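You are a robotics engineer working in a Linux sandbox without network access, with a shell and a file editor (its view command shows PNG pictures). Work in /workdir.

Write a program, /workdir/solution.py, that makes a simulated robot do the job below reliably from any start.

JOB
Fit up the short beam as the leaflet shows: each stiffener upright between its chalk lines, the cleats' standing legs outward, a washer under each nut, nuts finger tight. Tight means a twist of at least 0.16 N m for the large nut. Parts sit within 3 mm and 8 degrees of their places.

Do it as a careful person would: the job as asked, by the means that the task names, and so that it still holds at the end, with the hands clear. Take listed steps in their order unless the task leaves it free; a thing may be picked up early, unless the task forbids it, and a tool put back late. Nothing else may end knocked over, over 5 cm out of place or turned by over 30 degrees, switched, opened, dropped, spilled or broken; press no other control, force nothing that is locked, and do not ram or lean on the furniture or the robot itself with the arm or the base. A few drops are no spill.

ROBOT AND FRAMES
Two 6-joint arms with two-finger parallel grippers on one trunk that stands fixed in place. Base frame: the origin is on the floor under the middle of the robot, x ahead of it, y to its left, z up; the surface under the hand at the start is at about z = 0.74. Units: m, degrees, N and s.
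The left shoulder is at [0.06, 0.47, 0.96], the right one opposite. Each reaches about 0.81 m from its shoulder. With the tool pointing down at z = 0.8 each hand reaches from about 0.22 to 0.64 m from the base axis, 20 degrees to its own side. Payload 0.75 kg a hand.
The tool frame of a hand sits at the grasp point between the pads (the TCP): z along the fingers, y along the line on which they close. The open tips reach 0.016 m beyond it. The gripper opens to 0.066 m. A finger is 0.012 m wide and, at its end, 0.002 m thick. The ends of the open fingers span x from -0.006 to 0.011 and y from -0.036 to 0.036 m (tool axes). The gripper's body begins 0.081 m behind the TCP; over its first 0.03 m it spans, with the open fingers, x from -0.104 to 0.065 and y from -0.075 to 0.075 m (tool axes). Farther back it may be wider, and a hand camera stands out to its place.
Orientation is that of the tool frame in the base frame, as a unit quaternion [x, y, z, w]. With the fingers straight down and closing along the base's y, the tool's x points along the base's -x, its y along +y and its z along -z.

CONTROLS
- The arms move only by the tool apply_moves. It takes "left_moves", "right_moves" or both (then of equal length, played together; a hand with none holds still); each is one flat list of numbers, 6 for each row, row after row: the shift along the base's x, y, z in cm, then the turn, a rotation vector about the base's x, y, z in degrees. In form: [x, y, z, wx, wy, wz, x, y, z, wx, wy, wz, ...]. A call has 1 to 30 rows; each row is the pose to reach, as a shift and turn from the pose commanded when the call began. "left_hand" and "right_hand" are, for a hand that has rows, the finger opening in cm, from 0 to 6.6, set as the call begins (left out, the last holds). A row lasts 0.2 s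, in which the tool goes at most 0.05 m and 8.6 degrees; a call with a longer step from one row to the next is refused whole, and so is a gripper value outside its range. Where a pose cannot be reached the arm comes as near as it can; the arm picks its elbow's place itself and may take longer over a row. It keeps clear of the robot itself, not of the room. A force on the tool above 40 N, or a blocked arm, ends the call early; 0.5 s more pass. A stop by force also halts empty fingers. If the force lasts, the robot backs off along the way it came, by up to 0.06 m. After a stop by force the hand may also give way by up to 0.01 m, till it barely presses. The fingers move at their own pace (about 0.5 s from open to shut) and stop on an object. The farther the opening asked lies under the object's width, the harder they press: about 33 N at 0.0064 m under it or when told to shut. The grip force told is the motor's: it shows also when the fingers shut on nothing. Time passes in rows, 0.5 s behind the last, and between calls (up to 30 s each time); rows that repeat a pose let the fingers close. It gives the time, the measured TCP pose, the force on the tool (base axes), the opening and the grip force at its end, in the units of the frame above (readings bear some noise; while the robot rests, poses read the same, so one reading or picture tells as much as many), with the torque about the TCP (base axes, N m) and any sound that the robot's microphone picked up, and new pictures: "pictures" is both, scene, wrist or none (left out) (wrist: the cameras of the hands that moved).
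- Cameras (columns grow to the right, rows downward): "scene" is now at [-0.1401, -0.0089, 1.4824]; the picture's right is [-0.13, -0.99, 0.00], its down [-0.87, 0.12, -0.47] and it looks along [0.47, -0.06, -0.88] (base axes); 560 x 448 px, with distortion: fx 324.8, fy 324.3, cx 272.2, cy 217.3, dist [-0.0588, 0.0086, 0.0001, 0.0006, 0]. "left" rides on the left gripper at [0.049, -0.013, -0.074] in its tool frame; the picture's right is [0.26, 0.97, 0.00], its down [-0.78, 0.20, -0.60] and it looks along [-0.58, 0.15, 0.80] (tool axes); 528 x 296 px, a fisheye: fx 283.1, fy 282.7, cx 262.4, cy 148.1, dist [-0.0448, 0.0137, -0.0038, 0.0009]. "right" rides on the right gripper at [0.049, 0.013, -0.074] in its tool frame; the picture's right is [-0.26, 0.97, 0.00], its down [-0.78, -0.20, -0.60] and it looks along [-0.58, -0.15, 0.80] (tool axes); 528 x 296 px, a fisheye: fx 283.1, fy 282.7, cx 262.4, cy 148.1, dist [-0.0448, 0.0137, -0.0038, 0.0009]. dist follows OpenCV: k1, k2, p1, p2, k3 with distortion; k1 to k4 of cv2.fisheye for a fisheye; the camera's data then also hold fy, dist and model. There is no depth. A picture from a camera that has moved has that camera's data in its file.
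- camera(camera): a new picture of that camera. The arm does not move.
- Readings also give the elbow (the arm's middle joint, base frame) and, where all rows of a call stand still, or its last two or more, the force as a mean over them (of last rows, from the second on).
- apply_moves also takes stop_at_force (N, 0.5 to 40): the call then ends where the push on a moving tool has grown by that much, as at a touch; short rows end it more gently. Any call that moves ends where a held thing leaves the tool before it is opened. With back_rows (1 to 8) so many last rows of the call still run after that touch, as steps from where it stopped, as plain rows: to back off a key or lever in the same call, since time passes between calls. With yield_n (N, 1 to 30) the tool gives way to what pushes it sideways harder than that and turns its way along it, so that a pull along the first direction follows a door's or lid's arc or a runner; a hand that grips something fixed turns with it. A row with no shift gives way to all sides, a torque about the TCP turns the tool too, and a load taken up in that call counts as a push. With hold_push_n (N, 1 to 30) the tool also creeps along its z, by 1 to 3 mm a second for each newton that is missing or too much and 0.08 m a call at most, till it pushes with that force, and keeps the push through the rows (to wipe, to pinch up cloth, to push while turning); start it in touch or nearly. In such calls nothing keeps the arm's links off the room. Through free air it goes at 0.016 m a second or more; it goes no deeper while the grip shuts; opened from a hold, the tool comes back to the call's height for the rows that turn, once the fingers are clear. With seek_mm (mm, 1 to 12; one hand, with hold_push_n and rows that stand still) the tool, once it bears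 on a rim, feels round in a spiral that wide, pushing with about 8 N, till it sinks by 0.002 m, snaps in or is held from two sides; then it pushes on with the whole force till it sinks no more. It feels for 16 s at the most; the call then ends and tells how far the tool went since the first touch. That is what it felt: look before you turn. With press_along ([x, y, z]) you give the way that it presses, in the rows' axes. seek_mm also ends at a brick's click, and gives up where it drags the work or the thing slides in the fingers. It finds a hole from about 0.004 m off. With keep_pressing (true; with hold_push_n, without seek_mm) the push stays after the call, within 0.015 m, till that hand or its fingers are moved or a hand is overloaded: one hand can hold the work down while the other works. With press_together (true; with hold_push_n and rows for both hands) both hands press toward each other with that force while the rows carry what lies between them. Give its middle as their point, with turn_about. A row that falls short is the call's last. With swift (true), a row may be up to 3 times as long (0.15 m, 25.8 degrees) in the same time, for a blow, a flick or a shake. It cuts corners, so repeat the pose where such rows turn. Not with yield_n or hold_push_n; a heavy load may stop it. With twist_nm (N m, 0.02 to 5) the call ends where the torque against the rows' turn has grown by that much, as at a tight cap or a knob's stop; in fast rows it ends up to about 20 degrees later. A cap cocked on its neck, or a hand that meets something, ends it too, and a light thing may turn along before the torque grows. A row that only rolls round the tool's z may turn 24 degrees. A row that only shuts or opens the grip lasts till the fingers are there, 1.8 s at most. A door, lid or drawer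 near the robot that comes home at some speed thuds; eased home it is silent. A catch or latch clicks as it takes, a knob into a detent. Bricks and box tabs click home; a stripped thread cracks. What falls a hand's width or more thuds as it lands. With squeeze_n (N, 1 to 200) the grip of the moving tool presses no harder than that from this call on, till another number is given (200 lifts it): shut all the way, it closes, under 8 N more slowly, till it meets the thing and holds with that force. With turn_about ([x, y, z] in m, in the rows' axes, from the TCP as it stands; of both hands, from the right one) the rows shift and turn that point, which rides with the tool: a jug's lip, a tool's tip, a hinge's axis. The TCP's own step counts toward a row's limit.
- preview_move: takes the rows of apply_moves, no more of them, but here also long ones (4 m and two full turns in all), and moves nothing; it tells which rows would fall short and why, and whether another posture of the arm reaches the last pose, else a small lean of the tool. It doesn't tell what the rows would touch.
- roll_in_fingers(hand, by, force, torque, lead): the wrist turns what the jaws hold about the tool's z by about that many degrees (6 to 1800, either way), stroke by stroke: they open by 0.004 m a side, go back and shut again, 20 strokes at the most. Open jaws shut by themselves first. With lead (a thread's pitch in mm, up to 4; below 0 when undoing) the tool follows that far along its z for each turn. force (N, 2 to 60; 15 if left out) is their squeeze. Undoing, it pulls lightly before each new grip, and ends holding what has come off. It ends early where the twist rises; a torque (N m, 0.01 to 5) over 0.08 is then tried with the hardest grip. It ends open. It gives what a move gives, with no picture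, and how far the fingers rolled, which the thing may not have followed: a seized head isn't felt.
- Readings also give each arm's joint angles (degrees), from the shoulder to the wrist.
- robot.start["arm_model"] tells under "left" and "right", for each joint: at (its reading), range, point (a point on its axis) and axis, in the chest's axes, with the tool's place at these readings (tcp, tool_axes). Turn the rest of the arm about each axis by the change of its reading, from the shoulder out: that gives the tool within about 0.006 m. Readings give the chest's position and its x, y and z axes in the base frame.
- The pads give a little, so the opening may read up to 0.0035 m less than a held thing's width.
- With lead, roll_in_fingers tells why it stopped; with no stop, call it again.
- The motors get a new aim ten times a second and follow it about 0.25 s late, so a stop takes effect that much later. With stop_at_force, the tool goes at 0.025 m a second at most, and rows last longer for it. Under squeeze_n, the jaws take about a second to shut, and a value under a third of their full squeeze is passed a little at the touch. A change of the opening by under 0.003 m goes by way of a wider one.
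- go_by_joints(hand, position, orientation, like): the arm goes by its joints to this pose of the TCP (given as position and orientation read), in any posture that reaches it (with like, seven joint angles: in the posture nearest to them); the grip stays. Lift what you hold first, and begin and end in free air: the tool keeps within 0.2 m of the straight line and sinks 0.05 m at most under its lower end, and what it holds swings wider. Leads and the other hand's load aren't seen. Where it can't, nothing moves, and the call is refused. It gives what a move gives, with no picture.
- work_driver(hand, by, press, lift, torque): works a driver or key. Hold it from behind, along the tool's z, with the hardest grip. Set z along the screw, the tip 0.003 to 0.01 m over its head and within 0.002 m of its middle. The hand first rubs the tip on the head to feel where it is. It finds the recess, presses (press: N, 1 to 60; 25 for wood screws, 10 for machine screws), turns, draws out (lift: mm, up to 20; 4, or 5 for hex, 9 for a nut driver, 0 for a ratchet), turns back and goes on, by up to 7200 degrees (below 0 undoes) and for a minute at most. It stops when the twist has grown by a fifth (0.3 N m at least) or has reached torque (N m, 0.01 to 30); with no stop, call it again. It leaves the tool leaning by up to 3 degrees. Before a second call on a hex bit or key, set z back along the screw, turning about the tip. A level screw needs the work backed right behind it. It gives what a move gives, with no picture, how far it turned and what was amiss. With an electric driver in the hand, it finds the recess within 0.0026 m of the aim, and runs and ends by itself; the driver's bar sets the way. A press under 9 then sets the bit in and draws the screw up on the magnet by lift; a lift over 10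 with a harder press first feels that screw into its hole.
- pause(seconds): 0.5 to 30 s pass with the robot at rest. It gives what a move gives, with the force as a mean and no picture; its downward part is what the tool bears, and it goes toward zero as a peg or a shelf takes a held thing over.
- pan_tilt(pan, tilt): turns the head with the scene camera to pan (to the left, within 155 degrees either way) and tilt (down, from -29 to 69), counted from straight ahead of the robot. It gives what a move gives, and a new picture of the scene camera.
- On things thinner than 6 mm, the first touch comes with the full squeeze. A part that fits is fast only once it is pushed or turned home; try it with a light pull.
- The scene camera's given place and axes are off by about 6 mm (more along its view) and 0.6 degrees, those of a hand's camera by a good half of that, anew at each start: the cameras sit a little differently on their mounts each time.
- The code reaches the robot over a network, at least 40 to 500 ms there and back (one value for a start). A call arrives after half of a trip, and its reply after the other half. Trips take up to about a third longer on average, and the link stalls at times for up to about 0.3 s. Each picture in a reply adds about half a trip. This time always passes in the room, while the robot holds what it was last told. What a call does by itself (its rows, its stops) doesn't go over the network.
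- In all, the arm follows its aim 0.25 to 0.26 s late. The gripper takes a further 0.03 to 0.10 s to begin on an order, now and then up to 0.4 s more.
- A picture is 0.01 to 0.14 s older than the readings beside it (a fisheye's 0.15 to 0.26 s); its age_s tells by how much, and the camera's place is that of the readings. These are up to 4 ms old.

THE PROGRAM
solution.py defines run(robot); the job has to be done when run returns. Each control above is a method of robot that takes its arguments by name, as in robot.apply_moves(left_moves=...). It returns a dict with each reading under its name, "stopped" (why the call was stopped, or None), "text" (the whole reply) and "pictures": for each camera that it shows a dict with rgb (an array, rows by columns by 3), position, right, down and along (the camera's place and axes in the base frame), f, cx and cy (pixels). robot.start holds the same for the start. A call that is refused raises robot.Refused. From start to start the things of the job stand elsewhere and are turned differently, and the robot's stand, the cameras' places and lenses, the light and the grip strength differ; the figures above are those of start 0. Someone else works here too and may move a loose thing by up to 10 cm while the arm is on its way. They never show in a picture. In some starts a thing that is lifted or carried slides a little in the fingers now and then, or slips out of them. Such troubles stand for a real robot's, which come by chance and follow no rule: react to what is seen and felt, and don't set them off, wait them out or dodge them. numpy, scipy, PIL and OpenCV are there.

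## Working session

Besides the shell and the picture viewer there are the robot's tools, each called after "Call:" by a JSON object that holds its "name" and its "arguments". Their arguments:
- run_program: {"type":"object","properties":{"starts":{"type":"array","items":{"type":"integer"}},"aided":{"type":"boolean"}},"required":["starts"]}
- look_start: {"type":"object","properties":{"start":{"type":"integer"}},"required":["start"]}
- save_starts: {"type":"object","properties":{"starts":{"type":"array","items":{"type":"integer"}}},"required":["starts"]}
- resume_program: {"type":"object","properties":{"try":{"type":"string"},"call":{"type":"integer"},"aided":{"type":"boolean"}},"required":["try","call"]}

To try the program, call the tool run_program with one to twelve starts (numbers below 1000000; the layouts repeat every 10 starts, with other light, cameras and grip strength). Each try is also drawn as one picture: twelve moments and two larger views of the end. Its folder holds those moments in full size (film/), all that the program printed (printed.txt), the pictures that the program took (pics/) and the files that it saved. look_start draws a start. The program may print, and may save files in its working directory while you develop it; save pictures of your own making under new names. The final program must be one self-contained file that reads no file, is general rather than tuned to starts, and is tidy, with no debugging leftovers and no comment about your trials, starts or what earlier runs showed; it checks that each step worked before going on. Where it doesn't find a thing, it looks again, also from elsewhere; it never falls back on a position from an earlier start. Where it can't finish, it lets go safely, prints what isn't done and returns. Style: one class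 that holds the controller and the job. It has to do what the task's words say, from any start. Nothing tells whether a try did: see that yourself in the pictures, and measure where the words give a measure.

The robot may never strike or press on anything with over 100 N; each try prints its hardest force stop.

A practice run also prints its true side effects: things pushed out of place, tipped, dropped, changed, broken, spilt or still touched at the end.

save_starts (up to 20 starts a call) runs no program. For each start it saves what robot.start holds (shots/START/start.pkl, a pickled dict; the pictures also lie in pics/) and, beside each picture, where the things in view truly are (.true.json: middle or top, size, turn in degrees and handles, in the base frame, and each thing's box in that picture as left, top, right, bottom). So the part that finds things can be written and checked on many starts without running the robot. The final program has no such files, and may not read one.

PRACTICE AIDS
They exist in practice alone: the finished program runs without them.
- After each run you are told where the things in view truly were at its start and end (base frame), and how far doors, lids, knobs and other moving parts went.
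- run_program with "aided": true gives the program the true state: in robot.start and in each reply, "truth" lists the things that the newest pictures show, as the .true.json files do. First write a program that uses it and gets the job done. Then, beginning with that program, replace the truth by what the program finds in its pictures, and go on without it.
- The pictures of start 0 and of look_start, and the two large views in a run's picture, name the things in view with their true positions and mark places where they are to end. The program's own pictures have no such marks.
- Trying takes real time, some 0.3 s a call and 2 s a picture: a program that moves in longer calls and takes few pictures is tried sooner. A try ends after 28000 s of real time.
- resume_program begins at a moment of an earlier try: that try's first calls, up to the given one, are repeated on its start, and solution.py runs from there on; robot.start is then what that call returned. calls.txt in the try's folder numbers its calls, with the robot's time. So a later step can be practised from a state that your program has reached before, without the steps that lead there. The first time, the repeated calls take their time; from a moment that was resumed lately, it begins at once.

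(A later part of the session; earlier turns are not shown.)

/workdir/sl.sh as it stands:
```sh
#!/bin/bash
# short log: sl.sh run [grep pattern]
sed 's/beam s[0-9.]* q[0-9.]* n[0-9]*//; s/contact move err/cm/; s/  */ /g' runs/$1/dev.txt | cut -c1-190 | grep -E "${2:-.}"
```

```bash
cd /workdir && ./sl.sh 030_start76 | grep -n -B9 -A3 "missed a nut" | cut -c1-220; echo =====; grep -n "!.*force" runs/030_start76/dev.txt runs/030_start61/dev.txt | cut -c1-200
```

```text
101-182/426s see True s0.95 q0.86 n52 [-214.1 -45.6 -12.9] y-12 moved [ 1.8 -1.8 -0.9] true [0.381, -0.146] z0.74 y-72 t0
102-183/428s see True s0.95 q0.86 n66 [-212.5 -46.8 -12.6] y-12 moved [ 1.5 -1.2 0.3] true [0.381, -0.146] z0.74 y-72 t0
103-186/432s grasp w 0.0231 31.0 off [0.8 0.7 0. ]
104-187/438s held [-1.2 -0.1 0.8] [ 0.1 -1.8 -0.1] at [ 27.8 151.1 90.6] y-120 lean1.3 true [0.62, 0.052] z0.843 y-58 t1
105-188/440s held [-0.1 -0. -0.3] [-0. -0.9 -0. ] at [ 29.4 149.3 77.9] y-120 lean2.4 true [0.622, 0.05] z0.83 y-58 t1
106-190/443s cm [1. 0.2 3.9] F [-2.4, 2.5, 6.6] [ 29.1 150.1 65.3] y-120
107-193/447s strokes left t40 [-18.6 -2.6 2.4 18.4] op0.032 2s
108-195/456s nut True z12.4 d[ 0.1 -0. 0.6] -0 z0.817 y-83 t0 | 23>23:-4w23
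109- !202 stopped in row 1 (left hand): the held thing left the tool; the commanded pose is now the measured one
110:PRINT Trouble: the fingers missed a nut
111-223/507s strokes left t40 [-18.6 -2.6 2.4 18.4] op0.032 2s
112-227/517s nut True z12.0 d[ 0.1 -0.1 -0.2] 20 z0.817 y-149 t0 | 37>37:27w24
113-241/542s nut True z11.7 d[-0.2 0.1 0.1] -1 z0.817 y132 t0 | 37>38:32w25 37>44:35w24
114:PRINT Trouble: the fingers missed a nut
115-264/582s strokes left t40 [-18.6 -2.6 2.4 18.4] op0.032 2s
116-266/590s nut True z11.5 d[ 0. 0.1 -0.2] -25 z0.816 y107 t0 | 
117-278/612s nut True z10.9 d[ 0. -0. -0.1] -1 z0.816 y12 t0 | 37>34:35w24 37>42:25w24
118:PRINT Trouble: the fingers missed a nut
119-323/690s strokes left t40 [-18.6 -2.6 2.4 18.4] op0.032 2s
120-325/699s nut True z10.4 d[ 0. 0.1 -0.2] -28 z0.815 y-76 t0 | 37>33:23w24
121-348/739s nut True z9.9 d[-0. 0. 0.1] -1 z0.815 y-168 t0 | 37>34:24w24 37>34:27w23
=====
runs/030_start76/dev.txt:132:   !526 stopped in row 7 (left hand): the force on the tool passed its limit at 40 N (the readings are from after the 
runs/030_start76/dev.txt:137:   !593 stopped in row 3 (left hand): the force on the tool passed its limit at 40 N (the readings are from after the 
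runs/030_start76/dev.txt:138:   !595 stopped in row 1 (left hand): the force on the tool passed its limit at 40 N (the readings are from after the 
runs/030_start61/dev.txt:157:   !352 stopped in row 7 (right hand): the force on the tool passed its limit at 40 N (the readings are from after the
```

```bash
cd /workdir && sed -n 118,175p runs/030_start76/dev.txt | cut -c1-200; echo; sed -n 148,165p runs/030_start61/dev.txt | cut -c1-220; grep -i "hardest" runs/030_start*/printed.txt | head -3; ls runs/030_start76
```

```text
PRINT Trouble: the fingers missed a nut
323/690s  strokes left t40 [-18.6  -2.6   2.4  18.4] op0.032 2s
325/699s   nut True z10.4 d[ 0.   0.1 -0.2] -28  z0.815 y-76 t0 | 37>33:23w24
348/739s   nut True z9.9 d[-0.   0.   0.1] -1  z0.815 y-168 t0 | 37>34:24w24 37>34:27w23
385/806s   nut True z9.2 d[-0.1 -0.  -0. ] -0  z0.814 y72 t0 | 37>36:41w24 37>36:18w23
397/831s   nut True z8.6 d[ 0.  -0.1  0. ] -0  z0.814 y-48 t0 | 37>36:15w23 37>43:24w23
409/856s   nut True z8.1 d[-0.   0.   0.1] -0  z0.813 y-168 t0 | 37>36:10w23 37>43:23w23
421/882s   nut True z7.5 d[0.  0.  0.1] -0  z0.813 y132 t0 | 37>45:11w3 37>35:26w23
439/914s   nut True z7.0 d[-0.1 -0.1  0.1] -1  z0.812 y12 t0 | 37>47:10w3 37>35:22w23
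472/966s   nut True z6.3 d[0.1 0.1 0. ] -0  z0.811 y-108 t0 | 37>54:8w0 37>34:32w23
482/986s   nut True z5.5 d[ 0.1  0.  -0.1] -1  z0.811 y132 t0 | 37>45:28w24 37>44:34w24
497/1013s   nut True z4.8 d[-0.1 -0.  -0.1] -2  z0.81 y10 t0 | 37>36:23w24 37>46:38w24
506/1033s   nut True z4.5 d[ 0.  -0.   0.3] -1  z0.81 y-49 t0 | 37>54:4w3 37>40:24w24
523/1067s   nut True z3.9 d[-0.2  0.1  0.1] -0  z0.809 y-168 t0 | 37>43:11w23 37>36:11w23
   !526 stopped in row 7 (left hand): the force on the tool passed its limit at 40 N (the readings are from after the 
533/1085s   nut True z3.5 d[ 0.2 -0.  -0. ] -1  z0.809 y132 t0 | 37>17:-6w0 37>42:29w24
556/1125s   nut True z2.8 d[ 0.   0.  -0.1] -1  z0.808 y11 t0 | 37>35:28w23 37>36:32w24
572/1158s   nut True z2.2 d[-0.  -0.   0.1] -3  z0.807 y-110 t0 | 37>45:31w24 37>46:25w24
580/1182s   nut True z2.0 d[-0.  -0.1  0.4] -1  z0.807 y-169 t0 | 37>8:-7w0 37>39:29w24
   !593 stopped in row 3 (left hand): the force on the tool passed its limit at 40 N (the readings are from after the 
   !595 stopped in row 1 (left hand): the force on the tool passed its limit at 40 N (the readings are from after the 
PRINT Trouble: the left arm's move ended early: stopped in row 1 (left hand): the force on the tool passed its limit at 40 N (the readings are from after the stop); the commanded pose is now the measu
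595/1209s  strokes left t40 [-18.6  -2.6   2.4  18.4] op0.032 2s
599/1219s   nut True z1.4 d[ 0.   0.2 -0.2] -6  z0.806 y99 t0 | 37>35:26w24 37>39:-10w0
605/1237s   nut True z0.9 d[-0.2 -0.3  0.1] -0  z0.806 y12 t0 | 37>35:19w23 37>43:29w24
618/1257s   nut True z0.5 d[ 0.1  0.1 -0.1] -4  z0.805 y-54 t0 | 37>45:-6w17
   !621 stopped in row 4 (left hand): the held thing left the tool; the commanded pose is now the measured one
625/1267s   nut True z0.4 d[ 0.  -0.1  0.1] 21  z0.805 y-64 t0 | T 15>2:0w0
   !628 stopped in row 5 (left hand): the held thing left the tool; the commanded pose is now the measured one
632/1278s   nut True z0.4 d[-0.  -0.1  0.1] 18  z0.805 y-66 t0 | T 15>0:-7w0
638/1288s   nut True z0.3 d[ 0.1  0.3 -0. ] 15  z0.805 y-72 t0 | T 15>6:47w24
644/1298s   nut True z0.4 d[-0.  -0.1  0.2] 12  z0.805 y-73 t0 | T 15>1:53w24
650/1308s   nut True z0.3 d[-0.   0.1 -0. ] 14  z0.805 y-74 t0 | T 15>1:42w24
651/1309s PLAN nut [-226.3 -101.5  -12. ] y9 -> 1 seat right c1.8 t43 h-20>59 0s
653/1321s  see True s0.99 q0.86 n54 [-223.9 -103.   -12.4] y28 moved [ 2.4 -1.5 -0.3] beam s0.85 q0.73 n72 true [0.37, -0.203] z0.74 y27 t0
653/1321s PLAN nut [-223.9 -103.   -12.4] y28 -> 1 seat right c1.8 t43 h119>59 0s
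655/1330s  see False s0.00 q0.00 n70 [-223.9 -103.   -12.4] y28 moved [0. 0. 0.] beam nofit true [0.436, -0.243] z0.74 y1 t0
656/1336s  see False s0.12 q0.03 n39 [-223.9 -103.   -12.4] y28 moved [0. 0. 0.] beam s0.94 q0.74 n51 true [0.436, -0.243] z0.74 y1 t0
658/1348s  see False s0.05 q0.02 n34 [-223.9 -103.   -12.4] y28 moved [0. 0. 0.] beam s0.89 q0.68 n113 true [0.436, -0.243] z0.74 y1 t0
658/1348s notice nut [('nut', '[-221.4 -181.8  -11.6] y-30')]
658/1348s  CONFIRM nut [-223.9 -103.   -12.4] y28 -> False [-223.9 -103.   -12.4] y28 true [0.436, -0.243] z0.74 y1 t0 2s
658/1348s PLAN nut [-159.4 -143.   -12. ] y9 -> 1 seat right c1.9 t43 h-81>59 0s
660/1362s  see True s0.94 q0.79 n55 [-160.2 -142.7  -12. ] y-1 moved [-0.8  0.2 -0. ] beam nofit true [0.436, -0.243] z0.74 y1 t0
660/1362s PLAN nut [-160.2 -142.7  -12. ] y-1 -> 1 seat right c1.7 t43 h89>59 0s
662/1371s  see True s0.95 q0.77 n70 [-159.3 -143.8  -11.8] y-0 moved [ 0.9 -1.   0.2] beam s0.96 q0.83 n55 true [0.436, -0.243] z0.74 y1 t0
665/1375s  grasp w 0.0227 31.3 off [-0.2 -0.5 -0.3]
666/1380s  held [-0.6  0.2  1.2] [-0.1 -0.   0.1]  beam s0.98 q0.85 n170 at [-27.8 151.7  94.4] y-31 lean0.1 true [0.567, 0.051] z0.847 y-32 t0
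667/1382s  held [-0.2 -0.   0.4] [ 0.  -0.1  0.1]  beam s0.95 q0.80 n145 at [-29.1 151.3  74.9] y-31 lean0.2 true [0.565, 0.05] z0.827 y-31 t1
672/1388s   contact move err [ 0.  -0.4  3.7] F [-6.7, -8.3, 5.4] [-28.1 149.5  65.1] y-31
675/1392s  strokes left t-20 [-215.5 -201.5 -183.5 -169.5] op0.032 4s
679/1414s   nut True z11.9 d[ 0.2 -0.3  0.2] -0  z0.817 y-69 t0 | 37>37:-6w23
691/1439s   nut True z11.4 d[-0.1  0.1  0.1] -1  z0.817 y175 t0 | 46>47:16w23 46>43:20w24
703/1464s   nut True z10.5 d[-0.1  0.1 -0.2] 0  z0.816 y56 t0 | 46>43:18w24 46>46:20w23
716/1491s   nut True z9.7 d[ 0.1 -0.1 -0.1] -1  z0.815 y-65 t0 | 46>44:19w23 46>44:25w23
729/1524s   nut True z9.1 d[-0.1  0.1  0.1] -0  z0.815 y174 t0 | 46>46:17w23 46>45:22w23
737/1545s   nut True z8.6 d[ 0.1 -0.1  0.1] -0  z0.814 y55 t0 | 46>46:18w23 46>46:17w23
745/1566s   nut True z7.9 d[-0.   0.  -0.1] 0  z0.813 y-65 t0 | 46>45:16w23 46>47:13w23
754/1591s   nut True z7.2 d[-0.  0. -0.] -1  z0.813 y174 t0 | 46>44:22w23 46>46:11w24

330/697s   nut True z0.3 d[ 0.   0.2 -0. ] 5  z0.805 y-149 t0 | 166>161:24w24
337/706s   nut True z0.3 d[ 0.1 -0.1  0.1] 6  z0.805 y-149 t0 | T 8>0:35w24
338/708s PLAN nut [ -60.2 -222.   -12. ] y-0 -> 2 seat right c0.2 t10 h91>156 0s
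340/718s  see True s0.89 q0.67 n55 [ -58.  -223.5  -11.7] y19 moved [ 2.2 -1.4  0.3] beam s0.95 q0.77 n124 true [0.437, -0.223] z0.74 y18 t0
340/718s PLAN nut [ -58.  -223.5  -11.7] y19 -> 2 seat right c0.4 t20 h110>132 0s
341/723s  see True s0.90 q0.72 n70 [ -58.3 -223.5  -12. ] y19 moved [-0.4 -0.1 -0.4] beam s0.91 q0.79 n94 true [0.437, -0.223] z0.74 y18 t0
345/728s  grasp w 0.0232 24.4 off [-0.1 -0.7 -0. ]
346/732s  held [-2.3  0.1 -0.2] [ 0.1 -0.8  0.1]  beam s0.90 q0.71 n205 at [  25.9 -147.5   93.8] y41 lean0.4 true [0.522, -0.149] z0.845 y40 t0
347/733s  held [-0.1 -0.2  0. ] [ 0.4 -0.2  0. ]  beam s0.76 q0.62 n150 at [  28.6 -150.1   75.7] y41 lean0.5 true [0.524, -0.151] z0.827 y40 t1
   !352 stopped in row 7 (right hand): the force on the tool passed its limit at 40 N (the readings are from after the
352/740s   contact move err [-0.   0.9  4.6] F [-1.4, -2.0, 2.1] [  28.  -148.9   66. ] y41
356/752s  strokes right t0 [-126.1 -126.1  198.9  198.9] op0.036 0s
361/766s   nut True z10.5 d[ 0.3  0.3 -0.3] -0  z0.816 y-165 t0 | 206>207:2w24
369/785s   nut True z8.8 d[-0.1  0.  -0. ] -0  z0.815 y-97 t0 | 292>292:5w23
376/798s   nut True z7.2 d[-0.1  0.   0. ] 0  z0.813 y-37 t0 | 300>299:-0w23
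382/811s   nut True z5.5 d[-0. -0. -0.] 0  z0.811 y23 t0 | 301>300:-1w23
388/824s   nut True z3.8 d[0.1 0.  0. ] 0  z0.81 y83 t0 | 301>300:-2w23
393/836s   nut True z2.1 d[-0. -0. -0.] -1  z0.808 y143 t0 | 301>300:0w23
calls.txt
dev.txt
film
film.png
log.pkl
looks.pkl
ov
pics
printed.txt
solution.py
states.pkl
```

```bash
cd /workdir && for s in 60 61 63 64 66 67 68 69 76 77; do echo "== $s"; grep " strokes" runs/030_start$s/dev.txt | cut -c1-100 | uniq -f1; grep -c "w[0-9] \|w[0-9]$" runs/030_start$s/dev.txt; done; cat t19.py | head -30; python3 t19.py 030_start60 030_start61 030_start63 030_start64 030_start66 030_start67 030_start69 030_start76 030_start77
```

```text
== 60
194/440s  strokes left t0 [-204.8 -204.8  120.2  120.2] op0.036 0s
278/623s  strokes left t0 [-209. -209.  116.  116.] op0.036 0s
376/839s  strokes right t0 [-129.1 -129.1  195.9  195.9] op0.036 0s
466/1021s  strokes right t0 [-125.2 -125.2  199.8  199.8] op0.036 0s
0
== 61
205/438s  strokes left t0 [-202.8 -202.8  122.2  122.2] op0.036 0s
286/596s  strokes left t0 [-199.2 -199.2  125.8  125.8] op0.036 0s
356/752s  strokes right t0 [-126.1 -126.1  198.9  198.9] op0.036 0s
459/945s  strokes right t0 [-122.7 -122.7  202.3  202.3] op0.036 0s
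0
== 63
178/415s  strokes left t0 [-205.2 -205.2  119.8  119.8] op0.036 0s
259/594s  strokes left t0 [-209.4 -209.4  115.6  115.6] op0.036 0s
345/802s  strokes right t0 [-129.6 -129.6  195.4  195.4] op0.036 0s
429/984s  strokes right t0 [-125.6 -125.6  199.4  199.4] op0.036 0s
0
== 64
217/523s  strokes left t10 [-21. -21.  42.  42.] op0.036 0s
370/904s  strokes left t0 [-197. -197.  128.  128.] op0.036 0s
441/1074s  strokes right t10 [-45.2 -45.2  23.8  23.8] op0.036 1s
624/1468s  strokes right t0 [-126.2 -126.2  198.8  198.8] op0.036 0s
0
== 66
206/565s  strokes left t43 [-13.5   2.5   3.5  19.5] op0.032 2s
414/1126s  strokes left t-20 [-215.4 -199.4 -185.4 -169.4] op0.032 3s
738/2040s  strokes right t10 [-51.5 -51.5  18.5  18.5] op0.036 1s
920/2495s  strokes right t0 [-139.4 -139.4  185.6  185.6] op0.036 0s
0
== 67
243/536s  strokes left t-20 [-202. -199. -159. -156.] op0.032 2s
443/993s  strokes right t10 [-7.9 -7.9 58.1 58.1] op0.032 1s
601/1378s  strokes right t0 [-136.5 -136.5  188.5  188.5] op0.036 0s
718/1643s  strokes left t40 [-15.2  -0.2  14.8  29.8] op0.032 2s
0
== 68
0
== 69
204/500s  strokes left t0 [-192.6 -192.6  132.4  132.4] op0.036 0s
297/698s  strokes left t0 [-196. -196.  129.  129.] op0.036 0s
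392/915s  strokes right t0 [-124.3 -124.3   23.7   23.7] op0.036 0s
500/1148s  strokes right t0 [-120.6 -120.6  204.4  204.4] op0.036 0s
0
== 76
193/447s  strokes left t40 [-18.6  -2.6   2.4  18.4] op0.032 2s
675/1392s  strokes left t-20 [-215.5 -201.5 -183.5 -169.5] op0.032 4s
921/1970s  strokes right t10 [-53.3 -53.3  22.7  22.7] op0.036 1s
1071/2316s  strokes right t0 [-139.2 -139.2  185.8  185.8] op0.036 0s
9
== 77
298/837s  strokes left t-20 [-201.1 -198.1 -159.1 -156.1] op0.032 2s
372/1002s  strokes left t-20 [-202.1 -198.1 -160.1 -156.1] op0.032 3s
555/1482s  strokes right t25 [-43. -43.   9.   9.] op0.036 1s
734/1847s  strokes right t0 [-136.6 -136.6  188.4  188.4] op0.036 0s
829/2061s  strokes left t36 [-18.3  -2.3  10.7  26.7] op0.032 3s
0
import sys,pickle,numpy as np
# total true turn of each nut from its placing to the end
def load(run):
    f=open(f'runs/{run}/log.pkl','rb')
    while 1:
        try: n,kw,r=pickle.load(f); yield n,kw,r.get('truth'),r
        except EOFError: return
for run in sys.argv[1:]:
    tr={}
    for i,(n,kw,T,r) in enumerate(load(run)):
        for t in T or []:
            if t['name']=='large nut' and 0.80<t['foot_top_z'][0]<0.8215 and t['tilt']<6:
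                k=next((k for k in tr if np.hypot(k[0]-t['centre'][0],k[1]-t['centre'][1])<0.01),tuple(t['centre'][:2]))
                s=tr.setdefault(k,[])
                if not s or s[-1][1:]!=(t['yaw'],t['foot_top_z'][0]): s.append((i,t['yaw'],t['foot_top_z'][0]))
    for k,s in tr.items():
        print(run,k,' '.join(f"{i}:{y:.0f}/{z*1000-800:.0f}" for i,y,z in s[:4]),'...',' '.join(f"{i}:{y:.0f}/{z*1000-800:.0f}" for i,y,z in s[-3:]),'| d',f"{(s[0][1]-s[-1][1]+180)%360-180:.0f}")
030_start60 (0.473, 0.1) 189:19/17 190:-129/17 191:81/16 192:66/16 ... 248:10/5 249:9/5 254:6/5 | d 13
030_start60 (0.417, 0.1) 274:-173/17 275:37/17 276:-112/16 284:-111/16 ... 333:177/5 339:173/5 341:174/5 | d 13
030_start60 (0.473, -0.2) 371:156/17 372:6/17 373:-143/16 374:-159/16 ... 435:148/5 439:144/5 445:142/5 | d 14
030_start60 (0.417, -0.2) 461:-137/17 462:70/17 463:-84/16 464:-91/16 ... 525:-146/5 530:-150/5 536:-151/5 | d 14
030_start61 (0.467, 0.15) 200:-99/17 201:112/17 202:-38/16 203:-53/16 ... 258:-106/5 259:-107/5 265:-109/5 | d 10
030_start61 (0.523, 0.15) 282:-138/17 283:69/17 284:-4/16 292:-150/15 ... 326:12/6 327:-136/5 328:-149/5 | d 11
030_start61 (0.521, -0.152) 350:40/20 352:42/17 353:-105/17 354:-165/16 ... 424:35/5 425:34/5 432:31/5 | d 9
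030_start61 (0.467, -0.15) 454:-139/17 455:72/17 456:-78/16 457:-93/16 ... 511:-140/5 512:-146/5 513:-148/5 | d 9
030_start63 (0.473, 0.1) 174:103/17 175:-50/17 176:-137/16 177:-138/16 ... 232:96/5 233:94/5 239:91/5 | d 12
030_start63 (0.417, 0.1) 256:-70/17 257:-126/17 259:-125/17 265:81/16 ... 306:-78/5 307:-81/5 313:-83/5 | d 13
030_start63 (0.473, -0.2) 340:95/17 341:-57/17 342:149/16 343:141/16 ... 402:87/5 408:83/5 409:84/5 | d 11
030_start63 (0.417, -0.2) 424:-140/17 425:66/17 426:-88/16 427:-95/16 ... 483:-150/5 484:-151/5 488:-153/5 | d 13
030_start64 (0.573, 0.15) 214:7/17 215:-142/17 223:129/16 229:69/16 ... 344:-1/5 350:-2/5 351:-3/5 | d 10
030_start64 (0.517, 0.15) 366:163/17 367:10/17 368:-63/16 375:-62/16 ... 409:-47/6 414:175/6 415:151/5 | d 12
030_start64 (0.572, -0.152) 435:122/21 438:124/17 439:-13/17 446:-75/16 ... 604:113/5 605:112/5 606:113/5 | d 9
030_start64 (0.515, -0.151) 617:174/21 620:173/17 621:26/17 622:-55/16 ... 678:167/5 679:164/5 685:162/5 | d 12
030_start66 (0.623, 0.05) 201:-39/20 203:-39/17 204:-47/17 211:-62/17 ... 384:-47/5 389:-49/5 395:-50/5 | d 11
030_start66 (0.567, 0.05) 411:-31/17 412:-67/17 420:-72/17 421:-122/17 ... 705:-9/6 706:-43/5 711:-45/5 | d 14
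030_start66 (0.623, -0.25) 735:49/17 736:-79/17 743:-141/16 747:-140/16 ... 884:41/5 891:36/5 897:35/5 | d 14
030_start66 (0.567, -0.25) 915:145/17 916:-4/17 917:-154/16 918:-169/16 ... 970:137/5 971:135/5 976:132/5 | d 13
030_start67 (0.567, 0.1) 240:170/17 241:48/17 244:60/17 248:56/17 ... 400:155/5 401:154/5 423:153/5 | d 17
030_start67 (0.623, -0.2) 440:46/17 441:-66/17 442:-67/17 448:-88/17 ... 574:38/5 575:36/5 581:33/5 | d 13
030_start67 (0.567, -0.2) 596:149/17 597:-4/17 598:-158/16 599:-165/16 ... 656:141/5 661:136/5 666:134/5 | d 15
030_start67 (0.623, 0.1) 715:-40/17 716:-97/17 721:-114/17 722:-164/17 ... 894:-47/5 895:-53/5 896:-54/5 | d 14
030_start69 (0.523, 0.2) 199:150/17 200:2/17 201:-147/16 202:-162/16 ... 267:139/5 268:138/5 273:136/5 | d 14
030_start69 (0.467, 0.2) 292:-31/17 293:179/17 294:29/16 295:14/16 ... 353:-39/5 354:-42/5 360:-44/5 | d 13
030_start69 (0.523, -0.1) 387:159/17 388:7/17 389:-147/16 390:-154/16 ... 474:150/5 478:151/5 479:147/5 | d 12
030_start69 (0.47, -0.1) 495:-136/18 496:75/20 497:-77/17 498:-92/17 ... 565:-71/5 566:-73/5 572:-77/5 | d -59
030_start76 (0.623, 0.05) 190:-60/17 191:-83/17 196:-71/17 197:-108/17 ... 635:-72/5 641:-73/5 647:-74/5 | d 14
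030_start76 (0.567, 0.05) 672:-32/17 673:-69/17 680:-79/17 681:-126/17 ... 884:-34/5 889:-45/5 895:-48/5 | d 16
030_start76 (0.623, -0.25) 918:48/17 919:-81/17 925:-144/16 930:156/16 ... 1051:49/5 1052:42/5 1053:38/5 | d 10
030_start76 (0.567, -0.25) 1066:146/17 1067:-8/17 1068:-162/16 1069:-170/16 ... 1126:139/5 1127:136/5 1132:132/5 | d 14
030_start77 (0.567, 0.1) 295:-135/17 296:114/17 303:113/17 304:69/17 ... 503:-148/5 507:-149/5 520:-150/5 | d 15
030_start77 (0.623, -0.2) 552:47/17 553:-66/17 559:-133/16 564:-140/16 ... 701:39/5 702:38/5 707:37/5 | d 10
030_start77 (0.567, -0.2) 729:149/17 730:0/17 731:-150/16 732:-165/16 ... 786:142/5 787:141/5 791:139/5 | d 10
030_start77 (0.621, 0.101) 822:80/21 826:81/17 827:51/17 834:57/17 ... 1078:74/5 1093:71/5 1100:70/5 | d 10
```

```bash
cd /workdir && cat t35.py; cat lk.py; cat st.py; ./sl.sh 030_start65 | sed -n 1,40p | cut -c1-170
```

```text
# empty pegs must not pass for washers
from t32 import *
for run in ('025_start45','025_start46','025_start47','025_start58','026_start505','026_start507','026_start500','026_start502'):
    out=[]
    for d in looks('runs/'+run,0,['see','held','notice_washer','notice_nut']):
        if not d.pic.fisheye: continue
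        s=setup(run,d)
        for rack in s.all_of('rack'):
            for peg in PEGS:
                if s.is_new('washer',rack.pose@peg) and np.linalg.norm((rack.pose@peg-d.pic.pose)[:3,3])<0.3:
                    f=search(d.pic,SHAPES['washer'],rack.pose@peg,spread_of((0.003,0.003,0.0005),0.5),s.solids(rack))
                    if f and f.size>15: out.append((round(f.share,2),round(f.quality,2),s.convincing_stray(d.pic,'washer',f),d.n))
    print(run,len(out),[(float(a),float(b),bool(c),n) for a,b,c,n in sorted(out)[-4:]])
import pickle
from main import *
from rec import loadlog
from dev import show,mont
np.set_printoptions(precision=1,suppress=True,linewidth=220)
def looks(run,off=0,what=None):
    L=loadlog(run+'/log.pkl'); f=open(run+'/looks.pkl','rb'); out=[]
    while True:
        try: d=SimpleNamespace(**pickle.load(f))
        except EOFError: return out
        if what and d.what not in what: continue
        r=L[d.n-off][2]
        if not r['pictures']: continue
        d.cam,raw=list(r['pictures'].items())[0]; d.pic=picture(raw); d.pic.pose=d.pose; d.reply=r
        d.pic.free=np.unpackbits(d.free)[:d.pic.free.size].reshape(d.pic.free.shape); out.append(d)
import pickle,sys
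from main import *
np.set_printoptions(precision=1,suppress=True,linewidth=220)
def state(run,n):
    f=open(f'runs/{run}/states.pkl','rb'); last=None
    while True:
        try: k,s=pickle.load(f)
        except EOFError: break
        if k<=n: last=s
    b=BeamFitter.__new__(BeamFitter); vars(b).update(last)
    for t in b.things: vars(t).setdefault('stray',False); vars(t).setdefault('confirmed',False)
    vars(b).setdefault('refuted',[])
    return b
5/5s survey le[ 666 -128] ra[272 44] wa[272 125] wa[272 71] wa[272 17] wa[272 -37] ho[ 301 -409] st[ 301 -409] ho[303 283] st[303 283] nu[328 -32] nu[ 347 -234] nu[ 225 -
10/34s arm left True [439.7 -45.7 751.7] [-0.7 0. -0.2 2.3 1.4 1.9] [ 1.2 -0.7 0.5]
16/57s arm right True [440.3 -45.6 751.7] [-1. -0.4 -0. 4.5 0.9 -1.4] [-1. -2.1 3.6]
17/61s PLAN stiffener [-144.1 345.5 -9. ] y-89 -> 0 seat left c1.5 t25 h-89>-0 0s
18/66s see True s0.86 q0.61 n119 [-144.8 343.1 -9.3] y-90 moved [-0.7 -2.4 -0.3] true [0.3, 0.295] z0.743 y-90 t0
19/68s see True s0.97 q0.73 n136 [-145. 342.9 -8.9] y-90 moved [-0.3 -0.1 0.4] true [0.3, 0.295] z0.743 y-90 t0
23/74s grasp w 0.0074 33.0 off [ 0.3 0.9 -0.1]
 !24 stopped in row 8 (left hand): the held thing left the tool; the commanded pose is now the measured one
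PRINT Trouble: the left arm's move ended early: stopped in row 8 (left hand): the held thing left the tool; the commanded pose is now the measured one
29/84s notice stiffener []
31/98s survey le[ 659 -111] ra[264 61] wa[264 142] wa[264 88] wa[264 34] wa[264 -20] ho[ 294 -392] st[ 294 -392] ho[294 297] nu[320 -15] nu[ 340 -217] nu[ 218 -217] cl[ 4
32/114s notice stiffener []
34/139s notice stiffener []
36/166s notice stiffener []
38/193s notice stiffener []
39/207s notice stiffener []
40/222s notice stiffener []
41/233s notice stiffener []
42/242s notice stiffener []
43/260s notice stiffener []
44/273s notice stiffener []
45/293s notice stiffener []
46/312s notice stiffener []
47/330s notice stiffener []
48/344s notice stiffener []
49/358s notice stiffener []
51/382s notice stiffener []
52/401s notice stiffener []
53/423s notice stiffener []
54/444s notice stiffener []
55/463s notice stiffener []
56/481s notice stiffener []
57/501s notice stiffener []
58/517s notice stiffener [('stiffener', '[ 28.5 -146.8 71.4] y90 L90')]
59/525s see False nofit [ 28.5 -146.8 71.4] y90 L90 moved [0. 0. 0.] true [0.3, -0.395] z0.743 y-90 t0
60/528s see False nofit [ 28.5 -146.8 71.4] y90 L90 moved [0. 0. 0.] true [0.3, -0.395] z0.743 y-90 t0
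60/528s notice stiffener []
60/528s CONFIRM stiffener [ 28.5 -146.8 71.4] y90 L90 -> False [ 28.5 -146.8 71.4] y90 L90 true [0.3, -0.395] z0.743 y-90 t0 41s
61/562s notice stiffener []
62/578s notice stiffener []
```

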